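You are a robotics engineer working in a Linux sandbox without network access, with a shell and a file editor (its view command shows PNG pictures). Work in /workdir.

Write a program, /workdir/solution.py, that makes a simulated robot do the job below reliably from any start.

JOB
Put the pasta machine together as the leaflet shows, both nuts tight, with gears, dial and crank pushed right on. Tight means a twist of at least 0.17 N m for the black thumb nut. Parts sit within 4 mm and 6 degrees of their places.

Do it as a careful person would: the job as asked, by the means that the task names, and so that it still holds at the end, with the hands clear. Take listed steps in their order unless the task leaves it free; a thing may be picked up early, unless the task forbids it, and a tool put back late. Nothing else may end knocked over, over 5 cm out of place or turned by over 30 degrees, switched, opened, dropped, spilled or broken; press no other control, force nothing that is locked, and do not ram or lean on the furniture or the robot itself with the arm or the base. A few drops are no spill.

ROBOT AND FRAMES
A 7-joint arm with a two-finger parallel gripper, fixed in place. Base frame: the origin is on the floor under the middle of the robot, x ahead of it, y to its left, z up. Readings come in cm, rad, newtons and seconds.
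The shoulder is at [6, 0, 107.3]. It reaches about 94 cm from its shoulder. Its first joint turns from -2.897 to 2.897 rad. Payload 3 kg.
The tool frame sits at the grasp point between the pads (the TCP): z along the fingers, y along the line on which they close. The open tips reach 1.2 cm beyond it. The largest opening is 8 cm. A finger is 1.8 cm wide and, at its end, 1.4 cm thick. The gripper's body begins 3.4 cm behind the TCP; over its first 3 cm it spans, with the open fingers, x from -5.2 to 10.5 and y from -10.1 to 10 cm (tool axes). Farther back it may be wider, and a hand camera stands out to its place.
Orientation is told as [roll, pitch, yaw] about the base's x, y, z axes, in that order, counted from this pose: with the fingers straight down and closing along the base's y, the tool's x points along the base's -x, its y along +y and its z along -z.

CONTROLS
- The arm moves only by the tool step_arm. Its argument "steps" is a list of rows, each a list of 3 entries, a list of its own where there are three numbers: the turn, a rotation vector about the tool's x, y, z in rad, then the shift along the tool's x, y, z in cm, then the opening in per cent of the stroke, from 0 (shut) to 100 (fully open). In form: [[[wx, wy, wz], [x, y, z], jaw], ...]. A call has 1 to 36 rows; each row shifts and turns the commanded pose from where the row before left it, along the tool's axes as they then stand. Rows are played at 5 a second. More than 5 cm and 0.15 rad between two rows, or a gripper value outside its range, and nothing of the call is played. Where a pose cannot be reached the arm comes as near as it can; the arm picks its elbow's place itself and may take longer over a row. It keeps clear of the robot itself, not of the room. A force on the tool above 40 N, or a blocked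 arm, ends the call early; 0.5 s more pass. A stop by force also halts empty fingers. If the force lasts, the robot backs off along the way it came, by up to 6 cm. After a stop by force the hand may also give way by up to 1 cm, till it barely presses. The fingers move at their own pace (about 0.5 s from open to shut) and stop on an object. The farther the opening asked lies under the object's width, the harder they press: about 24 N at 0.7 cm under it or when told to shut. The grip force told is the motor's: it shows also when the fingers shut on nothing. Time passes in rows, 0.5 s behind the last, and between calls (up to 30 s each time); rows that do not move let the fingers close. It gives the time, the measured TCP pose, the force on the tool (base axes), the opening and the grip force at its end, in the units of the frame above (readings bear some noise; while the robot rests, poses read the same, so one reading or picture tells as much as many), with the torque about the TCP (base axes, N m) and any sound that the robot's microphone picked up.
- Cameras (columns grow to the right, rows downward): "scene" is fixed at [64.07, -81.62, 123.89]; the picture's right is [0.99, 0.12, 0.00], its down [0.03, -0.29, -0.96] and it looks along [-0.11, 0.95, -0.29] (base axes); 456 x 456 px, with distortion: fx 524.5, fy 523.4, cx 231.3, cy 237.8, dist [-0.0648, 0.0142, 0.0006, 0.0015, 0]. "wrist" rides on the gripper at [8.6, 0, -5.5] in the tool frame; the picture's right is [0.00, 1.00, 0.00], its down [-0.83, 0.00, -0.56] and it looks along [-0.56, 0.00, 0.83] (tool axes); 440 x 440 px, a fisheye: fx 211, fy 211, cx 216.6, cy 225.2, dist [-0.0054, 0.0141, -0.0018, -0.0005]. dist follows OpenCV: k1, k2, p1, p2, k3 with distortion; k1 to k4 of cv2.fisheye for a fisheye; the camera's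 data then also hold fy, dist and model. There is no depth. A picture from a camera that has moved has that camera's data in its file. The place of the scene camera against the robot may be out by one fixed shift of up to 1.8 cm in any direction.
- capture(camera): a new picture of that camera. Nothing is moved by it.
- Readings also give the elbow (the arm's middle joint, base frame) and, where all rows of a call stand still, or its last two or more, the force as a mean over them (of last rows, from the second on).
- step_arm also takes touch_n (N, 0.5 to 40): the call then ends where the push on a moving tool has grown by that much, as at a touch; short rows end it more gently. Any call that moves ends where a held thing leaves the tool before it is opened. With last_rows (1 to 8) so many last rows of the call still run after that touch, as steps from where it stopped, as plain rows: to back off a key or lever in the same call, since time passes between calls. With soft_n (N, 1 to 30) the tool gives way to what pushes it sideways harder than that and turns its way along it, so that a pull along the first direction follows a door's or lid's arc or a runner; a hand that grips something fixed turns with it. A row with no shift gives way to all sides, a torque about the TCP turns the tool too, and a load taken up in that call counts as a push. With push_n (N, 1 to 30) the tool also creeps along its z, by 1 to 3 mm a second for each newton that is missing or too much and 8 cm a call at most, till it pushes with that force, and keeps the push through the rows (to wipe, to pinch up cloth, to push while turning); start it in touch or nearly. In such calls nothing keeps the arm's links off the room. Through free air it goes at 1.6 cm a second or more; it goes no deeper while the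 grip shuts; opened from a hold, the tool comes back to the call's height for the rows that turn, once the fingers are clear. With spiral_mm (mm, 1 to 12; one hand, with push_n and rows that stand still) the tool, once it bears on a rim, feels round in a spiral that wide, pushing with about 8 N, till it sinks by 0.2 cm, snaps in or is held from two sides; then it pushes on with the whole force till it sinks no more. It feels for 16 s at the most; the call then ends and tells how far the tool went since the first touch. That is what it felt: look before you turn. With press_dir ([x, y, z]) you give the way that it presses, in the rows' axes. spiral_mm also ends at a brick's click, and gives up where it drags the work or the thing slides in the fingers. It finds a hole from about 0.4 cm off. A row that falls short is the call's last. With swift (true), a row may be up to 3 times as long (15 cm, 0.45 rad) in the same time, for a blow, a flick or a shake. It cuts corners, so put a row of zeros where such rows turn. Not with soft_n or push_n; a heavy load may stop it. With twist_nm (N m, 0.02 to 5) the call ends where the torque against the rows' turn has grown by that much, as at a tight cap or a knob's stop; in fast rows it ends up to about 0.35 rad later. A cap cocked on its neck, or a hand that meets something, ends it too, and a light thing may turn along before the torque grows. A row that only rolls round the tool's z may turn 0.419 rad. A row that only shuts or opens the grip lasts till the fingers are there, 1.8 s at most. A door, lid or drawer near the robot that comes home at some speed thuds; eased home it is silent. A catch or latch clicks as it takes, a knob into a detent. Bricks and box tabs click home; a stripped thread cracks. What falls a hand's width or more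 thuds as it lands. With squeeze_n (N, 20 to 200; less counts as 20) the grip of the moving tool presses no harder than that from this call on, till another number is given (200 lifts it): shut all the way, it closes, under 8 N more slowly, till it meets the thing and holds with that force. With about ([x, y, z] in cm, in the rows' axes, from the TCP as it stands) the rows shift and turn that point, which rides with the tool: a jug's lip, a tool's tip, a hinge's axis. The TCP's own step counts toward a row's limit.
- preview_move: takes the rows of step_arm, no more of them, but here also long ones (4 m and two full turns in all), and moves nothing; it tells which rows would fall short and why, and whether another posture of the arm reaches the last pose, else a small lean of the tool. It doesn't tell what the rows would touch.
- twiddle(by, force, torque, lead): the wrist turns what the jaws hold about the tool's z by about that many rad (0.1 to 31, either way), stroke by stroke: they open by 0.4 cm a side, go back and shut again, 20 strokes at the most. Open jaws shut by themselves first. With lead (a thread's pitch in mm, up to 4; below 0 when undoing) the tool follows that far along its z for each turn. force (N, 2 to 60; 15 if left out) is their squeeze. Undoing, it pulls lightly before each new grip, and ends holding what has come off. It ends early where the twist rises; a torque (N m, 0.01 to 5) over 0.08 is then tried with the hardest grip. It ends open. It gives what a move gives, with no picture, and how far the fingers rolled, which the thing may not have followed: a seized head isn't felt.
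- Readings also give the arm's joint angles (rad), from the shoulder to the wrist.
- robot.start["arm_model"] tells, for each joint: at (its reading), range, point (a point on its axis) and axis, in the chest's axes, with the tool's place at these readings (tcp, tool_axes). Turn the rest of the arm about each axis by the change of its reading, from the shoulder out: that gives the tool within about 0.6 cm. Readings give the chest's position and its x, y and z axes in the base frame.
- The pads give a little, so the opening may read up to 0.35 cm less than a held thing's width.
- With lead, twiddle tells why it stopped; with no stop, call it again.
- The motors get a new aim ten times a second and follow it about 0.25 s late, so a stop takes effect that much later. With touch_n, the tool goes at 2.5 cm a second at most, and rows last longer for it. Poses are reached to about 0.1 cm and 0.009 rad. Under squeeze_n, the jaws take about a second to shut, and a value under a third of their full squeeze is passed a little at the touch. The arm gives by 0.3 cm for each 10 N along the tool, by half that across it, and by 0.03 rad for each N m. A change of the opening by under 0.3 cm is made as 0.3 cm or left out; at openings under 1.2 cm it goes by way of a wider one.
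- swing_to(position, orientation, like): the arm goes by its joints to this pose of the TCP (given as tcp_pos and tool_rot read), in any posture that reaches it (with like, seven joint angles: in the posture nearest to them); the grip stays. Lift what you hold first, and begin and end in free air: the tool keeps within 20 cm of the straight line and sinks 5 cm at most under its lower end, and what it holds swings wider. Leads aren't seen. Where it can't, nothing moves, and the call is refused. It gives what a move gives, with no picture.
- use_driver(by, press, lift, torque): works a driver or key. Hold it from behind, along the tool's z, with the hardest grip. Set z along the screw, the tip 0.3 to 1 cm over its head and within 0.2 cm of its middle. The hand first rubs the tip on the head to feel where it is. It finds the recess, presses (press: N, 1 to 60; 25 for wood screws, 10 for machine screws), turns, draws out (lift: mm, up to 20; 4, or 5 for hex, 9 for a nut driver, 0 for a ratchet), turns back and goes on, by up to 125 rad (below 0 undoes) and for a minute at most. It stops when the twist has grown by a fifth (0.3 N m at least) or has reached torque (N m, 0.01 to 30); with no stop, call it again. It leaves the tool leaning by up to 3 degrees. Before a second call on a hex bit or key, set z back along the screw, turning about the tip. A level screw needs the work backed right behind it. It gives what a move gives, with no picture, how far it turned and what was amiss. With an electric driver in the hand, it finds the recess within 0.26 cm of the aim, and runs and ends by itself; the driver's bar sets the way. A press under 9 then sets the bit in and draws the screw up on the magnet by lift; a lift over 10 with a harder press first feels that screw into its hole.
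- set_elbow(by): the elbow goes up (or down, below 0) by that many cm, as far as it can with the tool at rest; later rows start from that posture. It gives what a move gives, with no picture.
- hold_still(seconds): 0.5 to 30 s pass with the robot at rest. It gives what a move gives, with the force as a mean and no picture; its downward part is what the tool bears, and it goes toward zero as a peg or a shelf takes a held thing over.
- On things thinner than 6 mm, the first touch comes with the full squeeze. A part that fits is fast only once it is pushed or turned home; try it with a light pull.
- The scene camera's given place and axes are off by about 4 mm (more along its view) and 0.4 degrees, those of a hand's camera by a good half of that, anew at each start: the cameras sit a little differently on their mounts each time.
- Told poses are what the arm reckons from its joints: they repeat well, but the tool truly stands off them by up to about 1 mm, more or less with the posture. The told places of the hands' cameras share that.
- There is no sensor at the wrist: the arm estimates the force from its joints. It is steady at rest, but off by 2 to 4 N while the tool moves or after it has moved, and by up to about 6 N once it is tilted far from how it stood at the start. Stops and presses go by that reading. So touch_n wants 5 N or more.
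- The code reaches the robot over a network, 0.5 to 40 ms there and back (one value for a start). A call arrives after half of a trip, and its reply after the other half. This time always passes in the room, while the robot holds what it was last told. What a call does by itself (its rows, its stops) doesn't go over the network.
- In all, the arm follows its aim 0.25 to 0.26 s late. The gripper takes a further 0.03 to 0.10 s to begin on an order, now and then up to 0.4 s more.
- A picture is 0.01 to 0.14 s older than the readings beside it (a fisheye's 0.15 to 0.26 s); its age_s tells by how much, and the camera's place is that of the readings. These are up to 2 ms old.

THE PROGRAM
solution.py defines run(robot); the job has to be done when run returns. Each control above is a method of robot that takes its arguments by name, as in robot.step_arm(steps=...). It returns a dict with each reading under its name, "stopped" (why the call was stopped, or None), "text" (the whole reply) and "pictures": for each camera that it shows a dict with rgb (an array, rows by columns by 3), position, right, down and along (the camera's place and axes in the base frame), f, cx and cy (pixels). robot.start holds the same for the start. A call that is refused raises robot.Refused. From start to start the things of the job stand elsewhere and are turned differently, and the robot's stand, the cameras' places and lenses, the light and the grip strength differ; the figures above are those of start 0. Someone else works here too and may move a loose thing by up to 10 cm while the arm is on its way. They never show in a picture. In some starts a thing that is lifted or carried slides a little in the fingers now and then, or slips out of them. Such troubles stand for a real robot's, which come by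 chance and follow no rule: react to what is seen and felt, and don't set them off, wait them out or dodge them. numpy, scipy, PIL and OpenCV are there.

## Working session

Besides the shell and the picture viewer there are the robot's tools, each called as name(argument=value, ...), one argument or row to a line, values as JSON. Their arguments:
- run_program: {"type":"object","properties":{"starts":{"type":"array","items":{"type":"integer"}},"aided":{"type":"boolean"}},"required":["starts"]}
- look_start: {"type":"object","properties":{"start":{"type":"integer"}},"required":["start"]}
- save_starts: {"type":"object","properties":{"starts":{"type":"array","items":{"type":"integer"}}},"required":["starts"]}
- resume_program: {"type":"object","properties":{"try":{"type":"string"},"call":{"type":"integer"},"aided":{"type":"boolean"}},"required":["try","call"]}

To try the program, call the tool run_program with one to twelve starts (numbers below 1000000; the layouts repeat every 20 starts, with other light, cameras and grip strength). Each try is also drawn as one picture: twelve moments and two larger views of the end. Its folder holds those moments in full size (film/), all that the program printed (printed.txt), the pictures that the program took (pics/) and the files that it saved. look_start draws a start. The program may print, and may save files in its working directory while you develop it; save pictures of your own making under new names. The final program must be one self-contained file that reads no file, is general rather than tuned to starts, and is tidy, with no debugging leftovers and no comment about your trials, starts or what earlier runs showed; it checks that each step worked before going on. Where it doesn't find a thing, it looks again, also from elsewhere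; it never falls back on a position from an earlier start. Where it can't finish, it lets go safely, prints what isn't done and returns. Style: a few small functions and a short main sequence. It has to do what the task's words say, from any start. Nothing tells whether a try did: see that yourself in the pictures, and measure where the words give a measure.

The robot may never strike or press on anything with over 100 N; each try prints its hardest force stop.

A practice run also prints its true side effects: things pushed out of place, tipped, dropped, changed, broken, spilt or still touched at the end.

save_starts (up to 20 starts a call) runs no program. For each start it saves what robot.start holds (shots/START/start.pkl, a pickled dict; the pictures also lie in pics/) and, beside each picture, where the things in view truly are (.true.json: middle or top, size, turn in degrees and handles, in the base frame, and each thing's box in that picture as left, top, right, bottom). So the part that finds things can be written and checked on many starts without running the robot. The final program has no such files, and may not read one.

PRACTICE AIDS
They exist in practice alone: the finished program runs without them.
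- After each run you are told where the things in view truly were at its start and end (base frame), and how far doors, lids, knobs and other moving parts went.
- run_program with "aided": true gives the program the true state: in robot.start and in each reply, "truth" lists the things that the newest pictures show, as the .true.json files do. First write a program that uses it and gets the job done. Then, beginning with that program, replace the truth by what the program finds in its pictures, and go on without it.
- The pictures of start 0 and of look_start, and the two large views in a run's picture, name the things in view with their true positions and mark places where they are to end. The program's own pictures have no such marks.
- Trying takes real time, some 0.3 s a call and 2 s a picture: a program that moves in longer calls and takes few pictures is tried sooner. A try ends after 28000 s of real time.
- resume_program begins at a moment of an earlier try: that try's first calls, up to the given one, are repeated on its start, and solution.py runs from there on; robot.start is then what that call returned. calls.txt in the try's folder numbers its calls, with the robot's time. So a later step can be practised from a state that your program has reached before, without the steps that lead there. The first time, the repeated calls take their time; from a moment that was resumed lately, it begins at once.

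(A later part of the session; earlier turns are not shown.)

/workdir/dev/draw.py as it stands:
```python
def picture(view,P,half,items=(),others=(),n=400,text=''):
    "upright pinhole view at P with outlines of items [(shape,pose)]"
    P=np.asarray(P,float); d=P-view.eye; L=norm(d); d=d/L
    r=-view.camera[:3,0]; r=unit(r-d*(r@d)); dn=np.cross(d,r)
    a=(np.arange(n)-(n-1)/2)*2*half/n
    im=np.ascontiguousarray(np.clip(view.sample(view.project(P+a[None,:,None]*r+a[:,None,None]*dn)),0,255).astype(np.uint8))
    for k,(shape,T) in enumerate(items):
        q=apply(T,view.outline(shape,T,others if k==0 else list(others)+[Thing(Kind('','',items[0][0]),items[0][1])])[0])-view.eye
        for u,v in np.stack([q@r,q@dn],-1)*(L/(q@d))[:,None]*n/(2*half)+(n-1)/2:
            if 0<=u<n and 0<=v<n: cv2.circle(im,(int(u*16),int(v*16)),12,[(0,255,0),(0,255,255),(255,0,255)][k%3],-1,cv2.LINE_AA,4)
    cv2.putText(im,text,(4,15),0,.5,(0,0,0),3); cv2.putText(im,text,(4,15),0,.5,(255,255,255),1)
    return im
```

```bash
cd /workdir; cat src/i_work.py src/z_main.py; cat dev/hooks.py dev/x2.py dev/drops.py dev/y1.py dev/build.sh
```

```text
# ---------------------------------------------------------------- the work

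ATTEMPTS = 8


class Fitter(Bench):
    """Takes the parts and mounts them."""

    held = None     # the part in the fingers
    grip = None
    hold = None     # its pose in the tool frame

    def plan_seat(self, part, step, obstacles=None):
        spins = spun(X) if part.kind is CRANK else part.kind.twins
        ends = [self.frame.pose @ pose(step.seat + drop) @ spin for drop in step.drops for spin in spins]
        fees = np.repeat(norm(step.drops, axis=1), len(spins))
        return plan(part, ends, fees, self.frame.pose[:3, :3] @ step.way, obstacles or self.obstacles(part))

    def berths(self, part):
        """Free poses in which a part may be put down, and a fee for each: the more upright, the less.

        The hand can't turn a part by a full quarter on the table, so it may let go of it a little aslant.
        """
        def free(place, things, gap):
            return all(overlap(Thing(kind, pose(lift * Z) @ place), thing) < -gap for thing in things for lift in (0, 1.5, 3))

        kind, obstacles = part.kind, self.obstacles(part)
        options = [(home.pose @ twin, 0.0) for home in self.homes for twin in kind.twins if home.kind is kind
                   and home.tilt < 0.3 and norm(home.place - part.place) > 2 and free(home.pose, self.others(part), -0.1)]
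        slants = (0, -0.262, 0.262) if part.tilt > 0.5 else (0,)
        for spot, up, heading in product(self.spots * (kind is not WIPER), kind.ups, np.arange(8) * np.pi / 4):
            level = Thing(kind, resting(kind, up, heading, spot))
            if level.tilt < part.tilt + 0.5 and free(level.pose, obstacles, 0.4):
                options += [(resting(kind, apply(turn(Y * slant), up), heading, spot), 0.5 + 2 * level.tilt + abs(slant))
                            for slant in slants]
        return map(np.array, zip(*options or [(part.pose, np.inf)]))

    def plan_detour(self, part, step):
        """A plan to put a part down more upright, or where it can next be set more upright or be mounted."""
        (ends, fees), obstacles, tried = self.berths(part), self.obstacles(part), []
        while len(tried) < 24 and (detour := plan(part, ends, fees, 3 * Z, obstacles)):
            moved = Thing(part.kind, detour.end)
            if (moved.tilt < part.tilt - 0.5 or self.plan_seat(moved, step, obstacles)
                    or plan(moved, ends, np.where(fees < 2 * moved.tilt, 0, np.inf), 3 * Z, obstacles)):
                return detour
            fees[(ends == detour.end).all((1, 2))] = np.inf
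            tried.append(detour)
        return tried[len(self.homes) % len(tried)] if tried else None

    def take(self, part, plan, views):
        """Grips a part as planned and lifts it."""
        arm, grip = self.arm, plan.grip
        arm.opening = min(8, grip.width + 0.6 + min(1.4, 2 * max(0, plan.room - 0.3)))
        arm.travel(plan.start @ grip.tool @ pose(-4 * Z))
        view = arm.look()
        part.pose, _ = fit(part.shape, plan.start, [*views, view], self.others(part), [0.15] * 3 + [0.02] * 3, 0.3)
        if tint(part, [view], self.others(part)) < 0.5 * tint(part, views, self.others(part)):
            raise Setback(f"the {part.kind.name} has moved")
        self.grip = grip
        arm.reach(part.pose @ grip.tool @ pose(-0.8 * Z))
        arm.reach(part.pose @ grip.tool)
        arm.jaws(0)
        if not max(0.12, grip.width - 0.45) < arm.width < grip.width + 0.25:
            raise Setback(f"the {part.kind.name} is not in the fingers")
        arm.least = max(0.06, grip.width - 0.8)
        miss = inv(arm.tool) @ part.pose @ grip.tool
        self.held, self.hold = part, turn(rotvec(miss) * Y, miss[:3, 3] * (X + Z)) @ inv(grip.tool)
        if part.bottom < BOARD + 1.5 and norm(part.place - self.frame.place) > 12:
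            self.homes.append(Thing(part.kind, part.pose))
        self.misses.clear()
        arm.shift(3 * Z)

    def carry(self, place):
        groups = [group for group in ([self.frame, *self.mounted], self.leaflet) if group]
        hulls = [Solid(np.vstack([apply(thing.pose, thing.shape.corners) for thing in group]), spacing=9) for group in groups]
        self.arm.travel(place @ inv(self.hold), apply(self.hold, self.held.shape.skin), hulls)

    def measure_hold(self):
        """Measures how the part sits in the fingers. Returns the view."""
        part, view = self.held, self.arm.look()
        part.pose = self.arm.tool @ self.hold
        roll = 0.03 if part.kind is CRANK else 0.003
        refit(part, [view], self.others(part), [0.05, 0.02, 0.05, roll, 0.002, 0.003], [0.3, 0, 0.3, 0, 0.07, 0],
              self.arm.tool)
        if part.score > 0.33:
            self.hold = inv(self.arm.tool) @ part.pose
        return view

    def track(self, views):
        """Takes one more picture, and measures the held part and the frame, which the part may come to hide."""
        views.append(self.measure_hold())
        if self.held.score < 0.33 and len(views) == 1:
            raise Setback(f"the {self.held.kind.name} does not sit in the fingers as it should")
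        with suppress(*[Setback] * (len(views) > 1)):
            self.refit_frame(views[-2:], self.held)

    def holding_at(self, spot):
        """The tool pose that brings the held part to a pose in the frame."""
        return self.frame.pose @ spot @ inv(self.hold)

    def lacking(self, end, out):
        return ((inv(self.frame.pose) @ self.arm.tool @ self.hold)[:3, 3] - end[:3, 3]) @ out

    def insert(self, end, step):
        """Carries the held part to the frame and slides it in."""
        arm, out, end = self.arm, unit(step.way), inv(self.frame.pose) @ end
        short = (end[:3, 3] - step.seat) @ out
        entry = pose(step.way - short * out) @ end
        goal = pose((0 if short > 0.3 else -0.4) * out) @ end
        self.carry(self.frame.pose @ pose(2.3 * out) @ entry)
        for number in range(3):
            views = []
            for _ in range(2):
                self.track(views)
                arm.reach(self.holding_at(entry))
            aside = pose(X * np.sign(step.seat[0]) * (step.kind is LOWER) * (0.1 + 0.06 * number))
            arm.ease(self.holding_at(aside @ goal), [self.holding_at(aside @ pose(-2.5 * out) @ entry)] * (step.kind is LOWER))
            if self.lacking(end, out) > step.slack:
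                arm.grope(self.frame.pose[:3, :3] @ -out)
            if self.lacking(end, out) < step.slack:
                return
            arm.shift(self.frame.pose[:3, :3] @ out * (norm(step.way) + 1 - short - self.lacking(end, out)))
        raise Setback(f"the {step.kind.name} does not go in")

    def let_go(self):
        self.held.pose, self.held, self.arm.least = self.arm.tool @ self.hold, None, 0
        self.arm.jaws(min(8, self.grip.width + 0.7))
        self.arm.feel(self.arm.aim @ pose(-4 * Z))

    def put_down(self, end):
        self.carry(pose(3 * Z) @ end)
        self.measure_hold()
        self.arm.reach(pose(1.5 * Z) @ end @ inv(self.hold))
        self.arm.ease(pose(-0.4 * Z) @ end @ inv(self.hold))
        self.let_go()

    def stand_up(self, wiper, views):
        """Sets a flat wiper on its edge: lets it tip off the side of a stand, and squeezes it against that."""
        arm, obstacles = self.arm, self.obstacles(wiper)
        rails = [stand.pose @ spin for stand in self.stands if stand.kind.name == "wiper stand" for spin in HALF_TURN]
        options = [(rail, rail @ pose((x, 0.95, 0.25)) @ spin @ DOWN) for rail, x, spin in product(rails, (0, -3, 3), HALF_TURN)]
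        for rail, tool in sorted(options, key=lambda option: effort(option[1]) + 0.1 * norm(option[1] - option[0])):
            ends = [rail @ pose((0, 1.15, -0.05)) @ spin @ turn(X * np.pi / 2) for spin in HALF_TURN]
            free = effort(tool) < np.inf and room(tool, 3.3, 3 * Z, obstacles, TABLE) > TIGHT
            if detour := free and plan(wiper, ends, 0, 3 * Z, obstacles):
                self.take(wiper, detour, views)
                self.put_down(detour.end)
                arm.opening = 3.9
                arm.travel(tool)
                for arm.opening in (3.5, 3.1, 2.7, 2.3, 1.8, 2.6):
                    arm.follow([pose(rail[:3, 1] * (arm.opening - 3.9) / 2) @ tool] * 2)
                return arm.shift(3 * Z)
        raise Setback("the wiper can't be set on its edge")

    def push(self, part, step):
        """Pushes a part home with the finger tips."""
        arm, gap = self.arm, step.gap
        point, direction = apply(self.frame.pose, np.add(step.seat, step.shove[0])), self.frame.pose[:3, :3] @ step.shove[1]
        tool = pusher(point, direction, gap, [thing for thing in self.obstacles(part) if thing.kind is not part.kind])
        if tool is None:
            raise Setback(f"there is no room to push the {part.kind.name}")
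        travel = (apply(self.frame.pose, step.seat) - part.place) @ direction
        start = pose(-(travel + 1.2) * direction) @ tool
        arm.opening = gap
        arm.travel(start @ pose(-3 * Z))
        arm.reach(start)
        arm.ease(pose((0.4 if gap else 0.05) * direction) @ tool)
        if gap and (tool - arm.tool)[:3, 3] @ direction > 0.5:
            arm.grope(direction)
        part.pose = pose(direction * min(travel, travel + (arm.tool - tool)[:3, 3] @ direction)) @ part.pose
        arm.shift(-1.5 * direction)

    def tighten(self, nut):
        """Screws a nut down its stud till it is felt to be tight, and gives it a last, firmer twist."""
        arm = self.arm
        start = cartesian(np.r_[polar(pose(np.r_[nut.place[:2], self.level + 12.4]) @ DOWN)[:3], 0.8, 0, 0, 0])
        arm.opening = 3.6
        arm.travel(start)
        for _ in range(8):
            if arm.screw(12.5, 0.2):
                arm.screw(2, 0.3)
                nut.pose = pose(np.r_[nut.place[:2], self.level + 11.3])
                return arm.shift(3 * Z)
            if arm.width < 2.5:
                break
            arm.follow([cartesian(np.r_[polar(start)[:3], polar(arm.tool)[3], 0, 0, 0])])
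        raise Setback("the thumb nut does not get tight")

    def settle(self, part, step):
        """Checks whether a part is seated, and screws or pushes it on where that is the way.

        A nut is always screwed on, and the crank, which swings when it is let go, is always pushed.
        """
        pending = part.kind in (NUT, CRANK)
        for _ in range(4):
            self.inspect(part, step)
            off = self.offset(part, step)
            short, across = (abs(off @ step.shove[1]), norm(np.cross(off, step.shove[1]))) if step.shove else (0, norm(off))
            if part.score > 0.42 and short < 0.27 and across < (0.5 if step.shove else 0.35) and not pending:
                return True
            if part.score < 0.33 or not step.shove or across > 0.7:
                return False
            if part.kind is NUT:
                self.tighten(part)
            else:
                self.push(part, step)
            pending = False

    def choose(self, step):
        """The loose part for a step: the one that is at its seat already, or else the nearest that can be taken."""
        if len(self.misses) % 3 == 2 or not any(part.kind is step.kind for part in self.loose):
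            self.seek(step.kind)
        parts = [part for part in self.loose if part.kind is step.kind]
        if not parts:
            raise Setback(f"the {step.kind.name} is not in sight")
        distances = {part: norm(self.offset(part, step)) for part in parts}
        return min(parts, key=lambda part: (distances[part] > 8, self.doubt(part), not self.plan_seat(part, step), distances[part]))

    def fetch(self, part, step):
        """Takes up the part for a step, first setting it down elsewhere as often as needed. Returns where it is to go."""
        for _ in range(4):
            on_frame = norm(self.offset(part, step)) < 4.5 and part.score > 0.45
            views = self.inspect(part, step) if on_frame else self.locate(part)
            self.misses.append((part.kind, part.place))
            if direct := self.plan_seat(part, step):
                self.take(part, direct, views)
                return direct.end
            if part.kind is WIPER and part.tilt > 0.5:
                self.stand_up(part, views)
            elif detour := self.plan_detour(part, step):
                self.take(part, detour, views)
                self.put_down(detour.end)
            else:
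                break
        raise Setback(f"the {part.kind.name} can't be gripped as it lies")

    def install(self, step):
        part = self.choose(step)
        if not part.score:
            self.locate(part)
        if norm(self.offset(part, step)) > 4.5 or not self.settle(part, step):
            self.insert(self.fetch(part, step), step)
            self.let_go()
            if not self.settle(part, step):
                raise Setback(f"the {part.kind.name} is not seated")
        part.pose = pose(apply(self.frame.pose, step.seat), part.pose[:3, :3])
        self.loose.remove(part)
        self.mounted.append(part)

    def review(self, step):
        """Checks a mounted part again, and mounts it anew if it has come off."""
        for part in [part for part in self.mounted if part.kind is step.kind and norm(self.offset(part, step)) < 1]:
            self.mounted.remove(part)
            self.loose.append(part)
        self.install(step)

    def free_hand(self):
        """Puts down what is in the fingers, or notes where it was lost, and draws back."""
        arm, part = self.arm, self.held
        if part and not arm.least:
            part.pose, part.score, self.held = arm.tool @ self.hold, 0, None
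        elif part:
            part.pose = arm.tool @ self.hold
            ends, fees = self.berths(part)
            place = roomiest(self.grip, ends, effort(ends @ self.grip.tool) + fees, 3 * Z, self.obstacles(part), TABLE)
            self.put_down(place[1] if place[0] < np.inf else pose(self.spots[0] - np.r_[part.place[:2], part.bottom]) @ part.pose)
        arm.jaws(min(8, arm.width + 0.7))
        arm.feel(arm.aim @ pose(-4 * Z))

    def attempt(self, action):
        """Tries an action, clearing up after each setback. Returns whether it worked."""
        for number in range(ATTEMPTS):
            try:
                if number:
                    self.free_hand()
                if number and self.tours:
                    self.check_frame()
                action()
                return True
            except (Setback, self.arm.robot.Refused) as setback:
                print(f"Setback: {setback}")
                if self.grip:
                    self.grip.cost += 0.1
        return False

    def withdraw(self):
        """Ends with empty fingers, well clear of the machine."""
        for _ in range(3):
            with suppress(Setback, self.arm.robot.Refused):
                self.free_hand()
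                break
        self.arm.shift(8 * Z)


def run(robot):
    fitter = Fitter(robot)
    tasks = [("finding the frame", fitter.find_frame), ("finding the parts", fitter.survey)]
    tasks += [(f"mounting the {step.kind.name}", partial(fitter.install, step)) for step in STEPS]
    tasks += [(f"checking the {step.kind.name}", partial(fitter.review, step)) for step in STEPS[-5:]]
    while tasks and fitter.attempt(tasks[0][1]):
        tasks.pop(0)
    fitter.withdraw()
    print("Not done: " + ", ".join(name for name, _ in tasks) if tasks else "The pasta machine is put together.")
import pickle,time,traceback
np.set_printoptions(suppress=True,precision=2,linewidth=200)
LOG=open('log.txt','w'); NCALL=[0]; VIEWS=[]; PICS=[]
def log(*a): print(*a,file=LOG,flush=True)
class Spy:
    def __init__(s,r): s.r=r; s.start=r.start; s.Refused=r.Refused; s.truth=r.start.get('truth')
    def __getattr__(s,n):
        def call(**k):
            d=getattr(s.r,n)(**k); NCALL[0]+=1
            if d.get('truth'): s.truth=d['truth']
            if n=='capture': VIEWS.append((NCALL[0],{a:b for a,b in d['pictures']['wrist'].items()},s.width,d.get('truth')))
            elif n=='step_arm':
                s.width=d['width']; snd=[x for x in d['text'].split('\n') if 'sound' in x.lower() or 'heard' in x.lower()]
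                log('   %d t%.0f'%(NCALL[0],d['clock']),len(k['steps']),k.get('touch_n','spiral' if 'spiral_mm' in k else ''),np.array(d['tcp_pos']),'F',np.array(d['contact_force']),'w',d['width'],d['grasp_force'],(d['stopped'] or '')[:70],*snd,'q',np.array(d['joint angles']),*[x[:260] for x in d['text'].split('\n') if 'short' in x])
            elif n=='hold_still': s.width=d['width']
            else: s.width=d.get('width',s.width); log('   %d t%.0f'%(NCALL[0],d['clock']),n,np.array(d['tcp_pos']),np.array(k.get('position',0)),d['stopped'],'q',np.array(d['joint angles']))
            return d
        return call
    width=8
def wrap(cls,name,after):
    f=getattr(cls,name)
    def g(self,*a,**k):
        r=f(self,*a,**k); after(self,r,*a,**k); return r
    setattr(cls,name,g)
def ang(M): return np.degrees(rotvec(M)).round(1)
def snap(view,P,half,items,others,text): PICS.append(picture(view,P,half,items,others,320,'%d %s'%(NCALL[0],text)))
LAST=[None]
wrap(Arm,'look',lambda s,r:LAST.__setitem__(0,r))
def _track(s,r,views):
    part=s.held
    L=inv(s.frame.pose)@part.pose
    log(' track',part.kind.name,L[:3,3],tilt(part,L),'hold',s.hold[:3,3],'frame',s.frame.place,'sc %.2f %.2f'%(part.score,s.frame.score))
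    snap(LAST[0],part.place,part.shape.radius*.8+2.5,[(part.shape,part.pose),(FRAME.shape,s.frame.pose)],s.mounted,'track')
wrap(Fitter,'track',_track)
def _loc(s,r,part):
    log(' locate',part.kind.name,part.place,'sc %.2f'%part.score,'tilt',np.degrees(np.arccos(part.pose[2,2].clip(-1,1))).round())
    snap(r[-1],part.place,part.shape.radius+1.5,[(part.shape,part.pose)],[],'locate')
wrap(Bench,'locate',_loc)
def _plan(s,r,part,step,o=None):
    if o: return
    if r is None: return log(' plan NONE',part.kind.name)
    a,L=r.start@r.grip.tool,inv(s.frame.pose)@r.end@r.grip.tool
    log(' plan',part.kind.name,'w',r.grip.width,'tcp in part',r.grip.tool[:3,3],'picktilt %.0f room %.2f'%(np.degrees(np.arccos(min(1,-a[2,2]))),r.room),'lean',np.degrees(np.arcsin(-L[:2,2])).round(),'cam',L[:2,0].round(),'end',(inv(s.frame.pose)@r.end)[:3,3])
wrap(Fitter,'plan_seat',_plan)
wrap(Bench,'survey',lambda s,r:log(' survey',[(t.kind.name[:5],round(float(t.score),2)) for t in s.loose],len(s.leaflet)))
wrap(Bench,'find_frame',lambda s,r:log(' frame',s.frame.place,ang(s.frame.pose),'D',(inv(MOUNT)@s.arm.mount)[:3,3]))
def dump(bench):
    for i in range(0,len(PICS),20):
        ims=PICS[i:i+20]; ims+=[ims[0]*0]*(-len(ims)%5)
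        cv2.imwrite('sheet%d.jpg'%(i//20),np.vstack([np.hstack(ims[j:j+5]) for j in range(0,len(ims),5)])[...,::-1])
    pickle.dump(dict(views=VIEWS,mount=bench.arm.mount,frame=bench.frame and bench.frame.pose),open('views.pkl','wb'))
ALLK={k.name:k for k in [FRAME,*LAID_OUT,*STREWN]}
def checkpoint(b,tag):
    b.arm.read(b.arm.robot.hold_still(seconds=0.5))
    enc=lambda t:(t.kind.name,t.pose,None if t.kind.name in ALLK else t.shape.pieces)
    STATES[tag]=dict(call=NCALL[0],frame=b.frame.pose,mounted=[enc(t) for t in b.mounted],loose=[enc(t) for t in b.loose],fixed=[enc(t) for t in b.stands+b.leaflet],mount=b.arm.mount,bias=b.arm.bias,opening=b.arm.opening,level=b.level,homes=[enc(t) for t in b.homes],spots=b.spots,surveys=b.tours)
    pickle.dump(STATES,open('states.pkl','wb')); log('CHECKPOINT',tag,NCALL[0])
STATES={}
def restore(b,S):
    dec=lambda e:Thing(ALLK[e[0]] if e[2] is None else Kind(e[0],'',Solid(*e[2],spacing=.5)),e[1])
    b.frame=Thing(FRAME,S['frame']); b.mounted,b.loose,fx=([dec(e) for e in S[k]] for k in ('mounted','loose','fixed')); b.stands=[t for t in fx if t.kind.name.endswith('stand')]; b.leaflet=[t for t in fx if not t.kind.name.endswith('stand')]
    b.arm.mount,b.arm.bias,b.arm.opening=S['mount'],S['bias'],S['opening']; b.arm.read(b.arm.robot.start); NCALL[0]=S['call']; b.level=S.get('level',74.5); b.homes=[dec(e) for e in S.get('homes',[])]; b.spots=S.get('spots',[]); b.tours=S.get('surveys',1)
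def truth(b,name):
    T=b.arm.robot.truth or []; f=[t for t in T if t['name']=='pasta machine frame']
    if not f: return ''
    F=turn(Z*f[0]['yaw']*DEGREE,f[0]['centre'])@pose((0,0,-6.1))
    if F[:3,0]@b.frame.pose[:3,0]<0: F=F@turn(Z*np.pi)
    return 'TRUE frame %s %s | '%(f[0]['centre'][:2],f[0]['yaw'])+'; '.join('%s y%.0f t%s'%(apply(inv(F),t['centre']).round(2),t['yaw']-f[0]['yaw'],t['tilt']) for t in T if (name if name=='pasta roller' else name.split()[-1]) in t['name'] and norm(apply(inv(F),t['centre']))<19)

def tilt(part,L): return min((ang(L@t) for t in part.kind.twins),key=norm)
def _insp(s,r,part,step):
    log(' INSPECT',part.kind.name,'off',s.offset(part,step),tilt(part,inv(s.frame.pose)@part.pose),'sc %.2f %.2f'%(part.score,s.frame.score),s.frame.place,truth(s,part.kind.name))
    snap(LAST[0],part.place,part.shape.radius*.8+2.5,[(part.shape,part.pose)],s.others(part),'inspect')
wrap(Bench,'inspect',_insp)
wrap(Fitter,'lacking',lambda s,r,*a:log(' lacking %.2f'%r))
MISS=[]
def _read(s,r,reply,aim=None):
    if aim is not None and not r: MISS.append(np.r_[s.tool[:3,3]-aim[:3,3],ang(s.tool@inv(aim))])
wrap(Arm,'read',_read)

_init=Setback.__init__
def _sb(self,*a):
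    _init(self,*a); log(' SETBACK',*a)
    if LAST[0] is not None: PICS.append(cv2.putText(cv2.resize(LAST[0].rgb.astype(np.uint8),(320,320)),'%d SETBACK'%NCALL[0],(4,15),0,.5,(255,255,0),1))
Setback.__init__=_sb
wrap(Fitter,'put_down',lambda s,r,end:log(' put_down',end[:3,3],'up',end[2,:3]))
ATTEMPTS=5

wrap(Bench,'seek',lambda s,r,kind:log(' seek',[(t.place,round(float(t.score),2)) for t in s.loose if t.kind is kind]))
def _det(s,r,part,step):
    if r is None: return log(' detour NONE')
    lean=lambda T:np.degrees(np.arccos(min(1,-T[2,2])))
    log(' detour w',r.grip.width,'tilt %.0f->%.0f lean %.0f->%.0f'%(np.degrees(part.tilt),np.degrees(Thing(part.kind,r.end).tilt),lean(r.start@r.grip.tool),lean(r.end@r.grip.tool)),r.end[:3,3])
wrap(Fitter,'plan_detour',_det)
wrap(Arm,'screw',lambda s,r,a,t:log(' TWIST %s%s'%(t,'+' if r else '-'),s.width,[x for x in s.reply['text'].split('\n') if x.split(':')[0] in ('fingers rolled','stopped')]))
def run(robot):
    b=Fitter(Spy(robot)); first=0
    try:
        if 'RESUME' in globals(): first=RESUME[0]; restore(b,RESUME[1])
        else: assert b.attempt(b.find_frame) and b.attempt(b.survey)
        for i,step in list(enumerate(STEPS+STEPS[-5:]))[first:]:
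            checkpoint(b,i); log('STEP',i,step.kind.name,'real %.0f cpu %.0f'%(time.time()-T0,time.process_time()))
            assert b.attempt(partial(b.install if i<17 else b.review,step))
        b.withdraw(); log('DONE'); print('DONE')
    except Exception: log(traceback.format_exc()[-600:]); print(traceback.format_exc()[-100:])
    dump(b)
T0=time.time()
import random
DROP=dict(rows=None,done=set(),step=None,p={})
_call=Spy.__getattr__
def _dropping(s,n):
    f=_call(s,n)
    if n!='step_arm': return f
    def call(**k):
        rows=k['steps']; left=DROP['rows']
        if left is None or rows[0][2]>1 or 'spiral_mm' in k:
            if left is not None and rows[0][2]>1: DROP['rows']=None
            return f(**k)
        if left>=len(rows): DROP['rows']-=len(rows); return f(**k)
        DROP['rows']=None; jaw=min(100,(s.width+1.6)/.08)
        tail=(rows[left:]+[[[0,0,0],[0,0,0],0]]*3)[:2]
        f(**{**k,'steps':(rows[:left]+[[a,b,jaw] for a,b,_ in tail])[:36]})
        f(steps=[[[0,0,0],[0,0,0],jaw]]*2)
        d=f(steps=[[[0,0,0],[0,0,0],0]]*3); d=dict(d); d['stopped']='the held thing left the tool (TEST)'
        b=DROP['b']; log(' DROPPED',b.held.kind.name,'at',apply(inv(b.frame.pose),d['tcp_pos']))
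        return d
    return call
Spy.__getattr__=_dropping
_jaws=Arm.jaws
def _arm_drop(self,opening):
    _jaws(self,opening); i=DROP['step']
    if opening==0 and i is not None and i not in DROP['done']:
        DROP['done'].add(i)
        if RND.random()<CHANCE.get(STEPS[i].kind,.5): DROP['rows']=RND.randint(3,40) if RND.random()<.8 else RND.randint(40,65)
Arm.jaws=_arm_drop
CHANCE={WIPER:.6,CATCHER:.6,LOWER:.3,UPPER:.3,ROLLER:.3,COVER:.5,HOPPER:.8,NUT:.4,GEAR:.6,DIAL:.8,CRANK:.8}
def run(robot):
    global RND
    RND=random.Random(int(robot.start['pictures']['wrist']['rgb'][::7,::7].sum()))
    b=DROP['b']=Fitter(Spy(robot)); first=0; failed=[]
    try:
        if 'RESUME' in globals(): first=RESUME[0]; restore(b,RESUME[1])
        else: assert b.attempt(b.find_frame) and b.attempt(b.survey)
        for i,step in list(enumerate(STEPS))[first:LASTSTEP+1]:
            DROP['step']=i
            checkpoint(b,i); log('STEP',i,step.kind.name,'real %.0f cpu %.0f'%(time.time()-T0,time.process_time()))
            if not b.attempt(partial(b.install,step)):
                log(' FAILED',truth(b,step.kind.name)); failed.append(i); b.withdraw()
                if step.kind in (LOWER,ROLLER,UPPER,COVER): break
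        b.withdraw(); log('DONE',failed); print('DONE',failed)
    except Exception: log(traceback.format_exc()[-600:]); print(traceback.format_exc()[-100:])
    dump(b)
LASTSTEP=16
def print(*a,**k):
    import builtins
    if 'file' in k or not str(a[0]).startswith('Setback'): builtins.print(*a,**k)
T0=time.time()
CHANCE.update({WIPER:.35,CATCHER:.4})
#!/bin/bash
# usage: build.sh [extra files...]
cd /workdir; cat src/[a-y]_*.py "$@" > solution.py; python3 -m py_compile solution.py
cd /tmp; python3 /workdir/dev/undef.py
```

View /workdir/v/a.png

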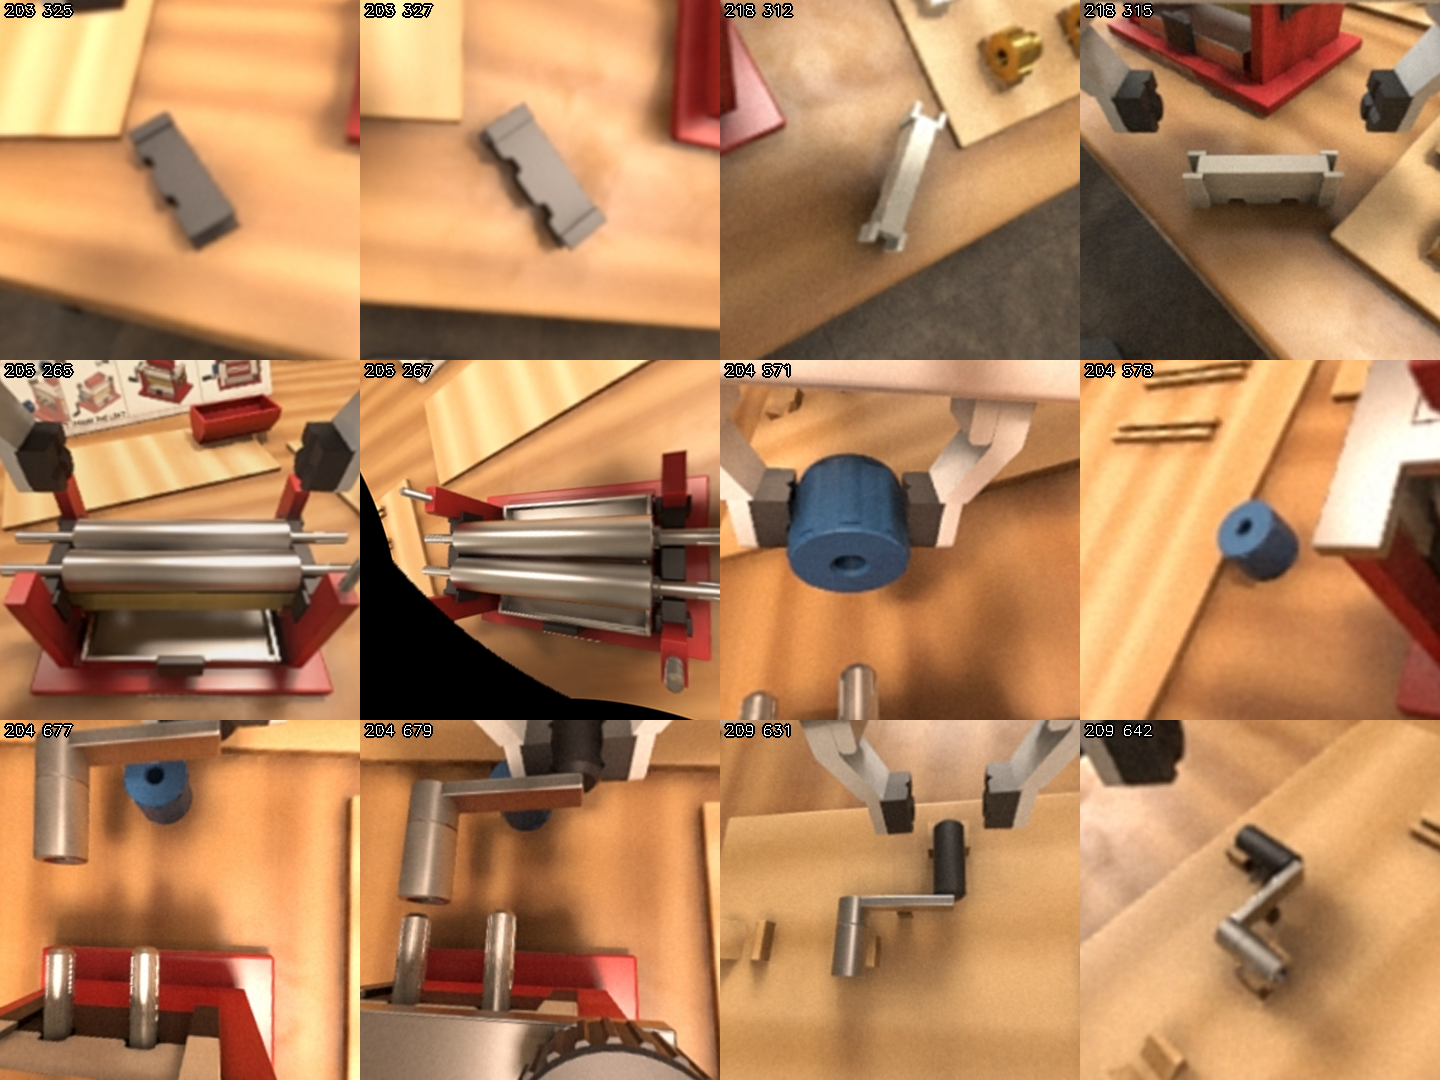

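```bash
cd /workdir; cat dev/t30.py; cat dev/lib.py; cat dev/story.sh dev/drops.sh dev/sum.sh; ls runs
```

```text
exec(open('/workdir/dev/lib.py').read())
def shots(run,step,P,half,k=2,after=0):
    S=allstates(run); V,T,D=load_views(run); P=np.array(P,float); hi=S[step+1]['call'] if step+1 in S else 1e9
    vs=[n for n in sorted(V) if S[step]['call']+after<n<hi and V[n].covers(V[n].project(P)) and norm(V[n].eye-P)<32][:k]
    return [picture(V[n],P,half,[],[],360,'%s %d'%(run[-3:],n)) for n in vs]
if __name__=='__main__':
  R='runs/033_start'
  sheet(shots(R+'203',4,(32.3,36.7,75.3),9)+shots(R+'218',8,(49,17.3,75.7),9,3)[1:]+shots(R+'205',6,(49.6,34.7,81.9),12,2,11)+shots(R+'204',15,(33.9,47.1,75.9),9,2,12)+shots(R+'204',16,(39,43.6,75.3),10,2,12)+shots(R+'209',16,(13.3,70.3,76.9),9,4)[2:],4)
import glob,pickle,time,sys
for _f in sorted(glob.glob('/workdir/src/[a-y]_*.py')): exec(compile(open(_f).read(),_f,'exec'))
np.set_printoptions(suppress=True,precision=3,linewidth=170)
def sheet(ims,cols,out='/workdir/v/a.png'):
    ims=list(ims)
    while len(ims)%cols: ims.append(ims[0]*0)
    cv2.imwrite(out,np.vstack([np.hstack(ims[j:j+cols]) for j in range(0,len(ims),cols)])[...,::-1])
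exec(open('/workdir/dev/draw.py').read())
KINDS={'pasta machine frame':FRAME,'flour catcher':CATCHER,'roller wiper':WIPER,'pasta roller':ROLLER,'roller cover':COVER,'feed hopper':HOPPER,'brass gear':GEAR,'thickness dial':DIAL,'pasta crank':CRANK,'lower bearing':LOWER,'upper bearing':UPPER}
def truth_things(T):
    out=[]
    for t in T:
        k=KINDS.get(t['name'])
        if k is None: continue
        yaw=t['yaw']+{ROLLER:90,GEAR:180,DIAL:180,CRANK:90}.get(k,0)
        P=turn(Z*yaw*DEGREE,t['centre'])@pose({FRAME:(0,0,-6.1),CATCHER:(0,.3,-1.3),CRANK:(0,-2.4,0)}.get(k,(0,0,0)))
        th=Thing(k,P); th.tilt=t['tilt']; out.append(th)
    return out
def why(p,ends,way,obs,F,steepest=1.15):
    import collections
    floor=min(BOARD,apply(p.pose,p.shape.corners)[:,2].min())
    for label,places,w,fl in (('take',p.pose@np.array(p.kind.twins),3*Z,floor),('leave',np.array(ends),way,TABLE)):
        rows=[]
        for gi,g in enumerate(grips(p.kind)):
            for P in places:
                T=P@g.tool; lean=np.degrees(np.arccos(np.clip(-T[2,2],-1,1)))
                if lean<62: rows.append((lean+g.cost*30,gi,T,g))
        rows.sort(key=lambda r:r[0]); out=[]
        for c,gi,T,g in rows[:why.n]:
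            e=effort(T); L=inv(F)@T; worst=min([(room(T,g.width,w,[o],fl-9),o.kind.name[:5]) for o in obs]+[(room(T,g.width,w,[],fl),'floor')])
            out.append('g%d l%s c%s e%.1f %.2f %s'%(gi,np.degrees(np.arcsin(-L[:2,2])).round().astype(int),L[:2,0].round().astype(int),e,*worst))
        print('   ',label,'; '.join(out))
why.n=8
def load_views(run):
    D=pickle.load(open(run+'/views.pkl','rb'))
    return {n:View(p,w,D['mount']) for n,p,w,t in D['views']},{n:t for n,p,w,t in D['views']},D
ALLK={k.name:k for k in [FRAME,*LAID_OUT,*STREWN]}
def load_state(run,tag):
    S=pickle.load(open(run+'/states.pkl','rb'))[tag]
    dec=lambda e:Thing(ALLK[e[0]] if e[2] is None else Kind(e[0],'',Solid(*e[2],spacing=.5)),e[1])
    b=Fitter.__new__(Fitter); b.homes=[dec(e) for e in S.get("homes",[])]; b.spots=S.get("spots",[]); b.level=S.get("level"); b.surveys=1; b.frame=Thing(FRAME,S['frame']); b.mounted,b.loose,b.fixed=([dec(e) for e in S[k]] for k in ('mounted','loose','fixed'))
    b.stands=[t for t in b.fixed if t.kind.name.endswith('stand')]; b.leaflet=[t for t in b.fixed if not t.kind.name.endswith('stand')]; b.misses=[]
    return b
from scipy.spatial import cKDTree
def dimfit(build,params,groups,free=None,iters=8,spread=(.3,.3,.3,.01,.01,.03),prior=.15,reach0=3):
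    "groups: [views,pose,others]; refines params (dict) and poses"
    names=list(free or params); P=dict(params); spread=np.array(spread)
    starts=[g[1].copy() for g in groups]
    for it in range(iters):
        S=build(**P); tree=cKDTree(np.hstack([S.edges[0],abs(S.edges[1])*3,(S.edges[2]+S.edges[3])*.3])); D=[]
        for n in names:
            S2=build(**{**P,n:P[n]+.004}); t2=cKDTree(np.hstack([S2.edges[0],abs(S2.edges[1])*3,(S2.edges[2]+S2.edges[3])*.3]))
            d=S2.edges[0][t2.query(tree.data)[1]]-S.edges[0]; d-=S.edges[1]*dot(d,S.edges[1])[:,None]; d[norm(d,axis=1)>.012]=0; D.append(d/.004)
        D=np.array(D); pt=cKDTree(S.edges[0]); N=len(names)+6*len(groups); H=np.zeros((N,N)); g=np.zeros(N); k=len(names); W=[]
        for gi,(views,T,others) in enumerate(groups):
            idx=np.r_[0:k,k+6*gi:k+6*gi+6]
            for v,o in outlines(views,S,T,others):
                pts=apply(T,o[0]); off,sl,w=v.edges(pts,o[1]@T[:3,:3].T,max(1.5,reach0*(1-it/(iters-2)))); sl_l=sl@T[:3,:3]
                J=np.hstack([(D[:,pt.query(o[0])[1]]*sl_l).sum(-1).T,sl_l,np.cross(o[0],sl_l)])
                H[np.ix_(idx,idx)]+=J.T*w@J/3; g[idx]+=J.T*w@off/3; W.append(w.mean())
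            M=inv(starts[gi])@T; H[idx[k:],idx[k:]]+=spread**-2; g[idx[k:]]-=np.r_[M[:3,3],rotvec(M)]/spread**2
        H[range(k),range(k)]+=prior**-2; g[:k]-=np.array([P[n]-params[n] for n in names])/prior**2
        x=np.linalg.solve(H,g)
        for n,d in zip(names,x): P[n]+=d
        for gi,G in enumerate(groups): s=x[k+6*gi:k+6*gi+6]; G[1]=G[1]@turn(s[3:],s[:3])
    sd=np.sqrt(np.diag(inv(H)))
    print(' '.join('%s=%.3f(%.3f)'%(n,P[n],s) for n,s in zip(names,sd)),'w %.3f'%np.mean(W)); return P
def allstates(run): return pickle.load(open(run+'/states.pkl','rb'))
def topview(b,run=None,out=None,half=55,extra=()):
    "chart of the first survey with known things drawn"
    V,T,D=load_views(run); S=allstates(run); n0=S[min(S)]['call']; views=[V[n] for n in sorted(V) if n<n0][-10:]
    ch=Chart(views,b.frame.place,half,TABLE-1.2); im=np.ascontiguousarray(sum(w[...,None]*v.sample(p) for v,p,w in zip(ch.views,ch.pixels,ch.weights)).clip(0,255).astype(np.uint8))
    px=lambda P:((np.asarray(P)[...,:2]-ch.grid[0,0,:2])/CELL).astype(np.int32)
    for t in b.others()+b.fixed+list(extra):
        for pc in t.shape.pieces: cv2.polylines(im,[cv2.convexHull(px(apply(t.pose,pc)))],True,(0,255,0) if t not in b.fixed else (255,0,255),1)
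    for i,s in enumerate(b.spots): cv2.putText(im,str(i),tuple(map(int,px(s)+(-4,-4))),0,.4,(0,0,255),1,bottomLeftOrigin=True)
    return im[::-1]
import json
def load_pics(run):
    "views from a run's saved pictures (nominal mount)"
    out={}
    for f in sorted(glob.glob(run+'/pics/*_wrist.json')):
        p=json.load(open(f)); p['rgb']=cv2.imread(f[:-4]+'png')[...,::-1]; out[int(f.split('/')[-1].split('_')[0])]=p
    return out
#!/bin/bash
# story.sh run [from step] [to step]: events without moves
awk "/^STEP ${2:-0} /,/^STEP $((${3:-${2:-99}}+1)) /" runs/$1/log.txt | grep -v '^   [0-9]' | grep -v 'CHECKPOINT\|^ track\|^ lacking\|^ plan [a-z]' | sed 's/TRUE frame.*|/T/; s/; the commanded.*//; s/  */ /g; s/\[ /[/g; s/ real.*//; s/array//g' | uniq | cut -c1-170
#!/bin/bash
# one line for each step with a drop or setback
for R in "$@"; do echo "== $R"; python3 - $R/log.txt <<'P'
import sys,re
steps=re.split(r'\nSTEP ',open(sys.argv[1]).read())
for s in steps:
    ev=[re.sub(r'; the comm.*|the |\s+(?=\])|(?<=\[)\s+','',l.strip()[8:])[:42] for l in s.split('\n') if l.startswith((' SETBACK',' DROPPED')) and 'TEST' not in l]
    if ev: print(' ',s.split(' real')[0][:18],'FAILED' if ' FAILED' in s else 'ok','|'.join(re.sub(' +',' ',e) for e in ev)[:260])
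P
done
#!/bin/bash
# short digest of runs
for R in "$@"; do echo "== $R"; python3 - $R/log.txt <<'P'
import sys,re
out=[]
for l in open(sys.argv[1]):
    l=l.strip()
    if l.startswith('STEP'): w=l.split(); out.append('\n'*(len(out)>0 and 0)+'|%s'%w[1]); last=l
    elif l.startswith('SETBACK'): out.append('\n  !'+re.sub(r'; the commanded.*','',l[8:70]))
    elif l.startswith('INSPECT'):
        o=[float(x) for x in re.search(r'off \[([^]]*)\]',l).group(1).split()]; s=re.search(r'sc (\S+) (\S+)',l).groups()
        n=sum(x*x for x in o)**.5
        out.append('%.2f'%n if n<.25 and min(map(float,s))>.5 else '(%s sc%s/%s)'%(','.join('%.2f'%x for x in o),*s))
    elif l.startswith('TWIST'): out.append('T'+l.split()[1])
    elif ' spiral ' in l: out.append('spiral')
    elif l.startswith(('put_down','plan NONE','DONE')) or 'Error' in l: out.append('<'+l[:60]+'>')
    elif l.startswith('survey'): out.append('<survey %d min %.2f>'%(l.count("', "),min(map(float,re.findall(r"', ([\d.]+)\)",l)),default=0)))
    elif 'heard' in l and 'left the tool' not in l: out.append('<'+l[l.index('heard'):]+'>')
print(*out); print(last if 'last' in dir() else '')
P
done
002_start1
003_start14
004_start14
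005_start14
006_start14
007_start12
008_start17
009_start0
009_start1
009_start10
009_start11
009_start13
009_start15
009_start16
009_start19
009_start2
009_start5
009_start6
009_start8
010_start3
011_start23
012_start23
013_start23
014_start23
015_start23
016_start23
017_start23
018_start22
018_start24
019_start22
020_start22
020_start25
021_start22
022_start22
023_start25
023_start30
023_start41
023_start56
024_start41
025_start41
026_start26
026_start28
026_start31
026_start39
026_start45
026_start61
027_start28
028_start28
029_start26
029_start28
029_start30
029_start31
029_start33
029_start61
030_start100
030_start107
031_start200
031_start201
031_start206
031_start207
031_start212
031_start216
032_start200
032_start201
032_start207
032_start216
033_start202
033_start203
033_start204
033_start205
033_start209
033_start214
033_start217
033_start218
```

```bash
cd /workdir; dev/story.sh 033_start203 4 4 | head -30; grep -B3 'in the way' runs/033_start203/log.txt | cut -c1-170 | head -12; echo; dev/story.sh 033_start204 15 16 | head -70;  grep -B2 'in the way' runs/033_start204/log.txt | cut -c1-170 | head -8; grep -B2 'in the way' runs/033_start209/log.txt | cut -c1-170 | head -8
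```

```text
STEP 4 lower bearing
 plan NONE lower bearing
 locate lower bearing [32.4 36.71 75.49] sc 0.69 tilt 90.0
 plan NONE lower bearing
 detour w 7.2 tilt 90->15 lean 45->30 [39.87 41.94 75.9 ]
 SETBACK something is in the way
 plan NONE lower bearing
 locate lower bearing [32.4 36.71 75.46] sc 0.73 tilt 90.0
 plan NONE lower bearing
 detour w 7.2 tilt 90->15 lean 45->30 [44.12 49.19 75.9 ]
 SETBACK something is in the way
 seek [(([32.19, 36.82, 75.73]), 0.36)]
 locate lower bearing [32.39 36.72 75.52] sc 0.68 tilt 90.0
 plan NONE lower bearing
 detour w 7.2 tilt 90->15 lean 30->45 [44.12 49.19 75.9 ]
 SETBACK something is in the way
 plan NONE lower bearing
 locate lower bearing [32.41 36.7 75.46] sc 0.71 tilt 90.0
 plan NONE lower bearing
 detour w 7.2 tilt 90->15 lean 45->30 [39.87 41.94 75.9 ]
 SETBACK something is in the way
 plan NONE lower bearing
 locate lower bearing [32.37 36.69 75.53] sc 0.68 tilt 90.0
 plan NONE lower bearing
 detour w 7.2 tilt 90->15 lean 30->45 [44.12 49.19 75.9 ]
 SETBACK something is in the way
 FAILED T [-7.78 -0.01 6.2 ] y180 t0
DONE [4]
   287 t755 15 8 [28.84 36.65 78.95] F [-0.8  1.6  0.2] w 7.92 0.1  q [ 1.    0.35  0.17  2.54 -1.71  0.77 -0.39]
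   289 t758 6 8 [31.05 36.65 76.76] F [-3.   3.3  3. ] w 7.96 0.7  q [ 0.97  0.43  0.14  2.49 -1.81  0.77 -0.33]
   290 t758 3 8 [31.1  36.67 76.73] F [-0.1  2.7  0.3] w 7.92 0.0 stopped in row 2: the force on the tool changed by as much as was aske q [ 0.97  0.43  0.14  2.48 -1.82 
 SETBACK something is in the way
--
   329 t868 15 8 [28.76 36.75 79.16] F [-1.5  2.   1.2] w 7.96 0.1  q [ 0.65  0.38  0.52  2.54 -1.74  0.89 -0.41]
   331 t870 6 8 [31.03 36.73 76.82] F [-0.6  2.9 -1.2] w 7.96 0.1  q [ 0.67  0.47  0.44  2.49 -1.83  0.89 -0.37]
   332 t872 3 8 [31.11 36.75 76.74] F [-0.9  3.6 -0.8] w 7.96 0.0 stopped in row 2: the force on the tool changed by as much as was aske q [ 0.67  0.47  0.44  2.49 -1.84 
 SETBACK something is in the way
--
   344 t907 15 8 [28.65 36.73 79.08] F [0.  1.3 0.1] w 7.96 0.2  q [ 0.65  0.39  0.52  2.55 -1.75  0.89 -0.4 ]
   346 t910 6 8 [30.85 36.65 76.86] F [-0.7  0.7  0.9] w 7.96 0.1  q [ 0.64  0.47  0.48  2.5  -1.84  0.91 -0.37]

STEP 15 dial
 locate dial [13.48 53.32 77.18] sc 0.84 tilt 0.0
 DROPPED dial at [-14.06 1.81 8.07]
 SETBACK the part has slipped out of the fingers
 locate dial [33.89 47.04 75.96] sc 0.81 tilt 90.0
 locate dial [33.87 47.05 75.91] sc 0.78 tilt 90.0
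 plan NONE dial
 detour w 3.2 tilt 90->15 lean 45->30 [26.01 36.13 76.41]
 SETBACK something is in the way
 plan NONE dial
 locate dial [33.89 47.06 75.93] sc 0.83 tilt 90.0
 plan NONE dial
 detour w 3.2 tilt 90->15 lean 45->30 [26.01 36.13 76.41]
 SETBACK something is in the way
 seek [(([33.9 , 47.07, 75.9 ]), 0.75)]
 plan NONE dial
 locate dial [33.86 47.04 75.96] sc 0.73 tilt 90.0
 plan NONE dial
 detour w 3.2 tilt 90->15 lean 45->30 [26.01 36.13 76.41]
 SETBACK something is in the way
 plan NONE dial
 locate dial [33.9 47.04 75.93] sc 0.78 tilt 90.0
 plan NONE dial
 detour w 3.2 tilt 90->15 lean 45->30 [26.01 36.13 76.41]
 SETBACK something is in the way
 FAILED T [-18.88 0.4 1.4 ] y167 t180
STEP 16 crank
 locate crank [17.2 59.38 76.84] sc 0.78 tilt 0.0
 DROPPED crank at [-15.43 3.64 7.54]
 SETBACK the part has slipped out of the fingers
 locate crank [36.63 42.95 75.34] sc 0.69 tilt 0.0
 locate crank [36.64 42.96 75.27] sc 0.71 tilt 0.0
 plan NONE crank
 detour NONE
 SETBACK the crank can't be gripped as it lies
 plan NONE crank
 locate crank [36.59 42.95 75.29] sc 0.73 tilt 0.0
 plan NONE crank
 detour NONE
 SETBACK the crank can't be gripped as it lies
 seek [(([50.53, 38.74, 88.14]), 0.66)]
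 locate crank [36.84 42.44 75.42] sc 0.69 tilt 7.0
 plan NONE crank
 detour NONE
 SETBACK the crank can't be gripped as it lies
 plan NONE crank
 locate crank [36.62 42.92 75.36] sc 0.74 tilt 0.0
 plan NONE crank
 detour NONE
 SETBACK the crank can't be gripped as it lies
 FAILED T [-12.78 1.43 0.8 ] y-122 t90
DONE [15, 16]
   592 t1700 6 8 [34.36 48.02 76.76] F [-1.1  2.7  1.8] w 3.8 0.3  q [ 0.81  1.    0.32  1.36 -0.25  1.61  0.11]
   593 t1701 3 8 [34.37 47.93 76.77] F [-0.7 -1.1  1.1] w 3.78 0.1 stopped in row 2: the force on the tool changed by as much as was aske q [ 0.81  1.    0.32  1.37 -0.25
 SETBACK something is in the way
--
   607 t1735 6 8 [34.4  48.11 76.9 ] F [-0.9 -0.7  0.3] w 3.99 0.1  q [ 0.82  1.    0.32  1.36 -0.27  1.61  0.09]
   608 t1737 3 8 [34.36 47.93 76.75] F [-1.2  0.6 -0.1] w 3.99 0.0 stopped in row 2: the force on the tool changed by as much as was aske q [ 0.81  0.99  0.32  1.38 -0.27
 SETBACK something is in the way
--
   609 t1710 14 8 [32.22 60.44 85.24] F [-1.7  3.3  2.1] w 3.11 40.0  q [ 1.43  1.41 -0.44  0.43 -0.09  2.05  1.75] out of reach, approached as far as the arm can: row 10
   610 t1712 5 8 [32.21 60.25 84.31] F [-1.   2.4  1.2] w 3.11 39.8  q [ 1.46  1.4  -0.52  0.51 -0.02  2.    1.74] out of reach, approached as far as the arm can: row 2 (
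 SETBACK something is in the way
   611 t1716 17  [31.45 40.89 93.65] F [-3.4  2.6  0.5] w 3.11 40.6  q [ 1.89  0.51 -0.73  1.95 -0.25  1.48  1.79]
   612 t1718 16 8 [31.41 40.91 89.93] F [-7.7 -3.3  7. ] w 3.11 39.3 stopped in row 5: the force on the tool changed by as much as was aske q [ 1.85  0.57 -0.69  1.96 -0.
 SETBACK something is in the way
   613 t1720 7  [31.55 40.81 93.66] F [-1.7  1.4 -0.5] w 3.11 39.8  q [ 1.87  0.5  -0.72  1.96 -0.26  1.48  1.79]
   614 t1722 17 8 [31.55 40.78 89.98] F [-2.1  0.4  0.2] w 3.11 39.9 stopped in row 5: the force on the tool changed by as much as was aske q [ 1.84  0.56 -0.68  1.96 -0.
```

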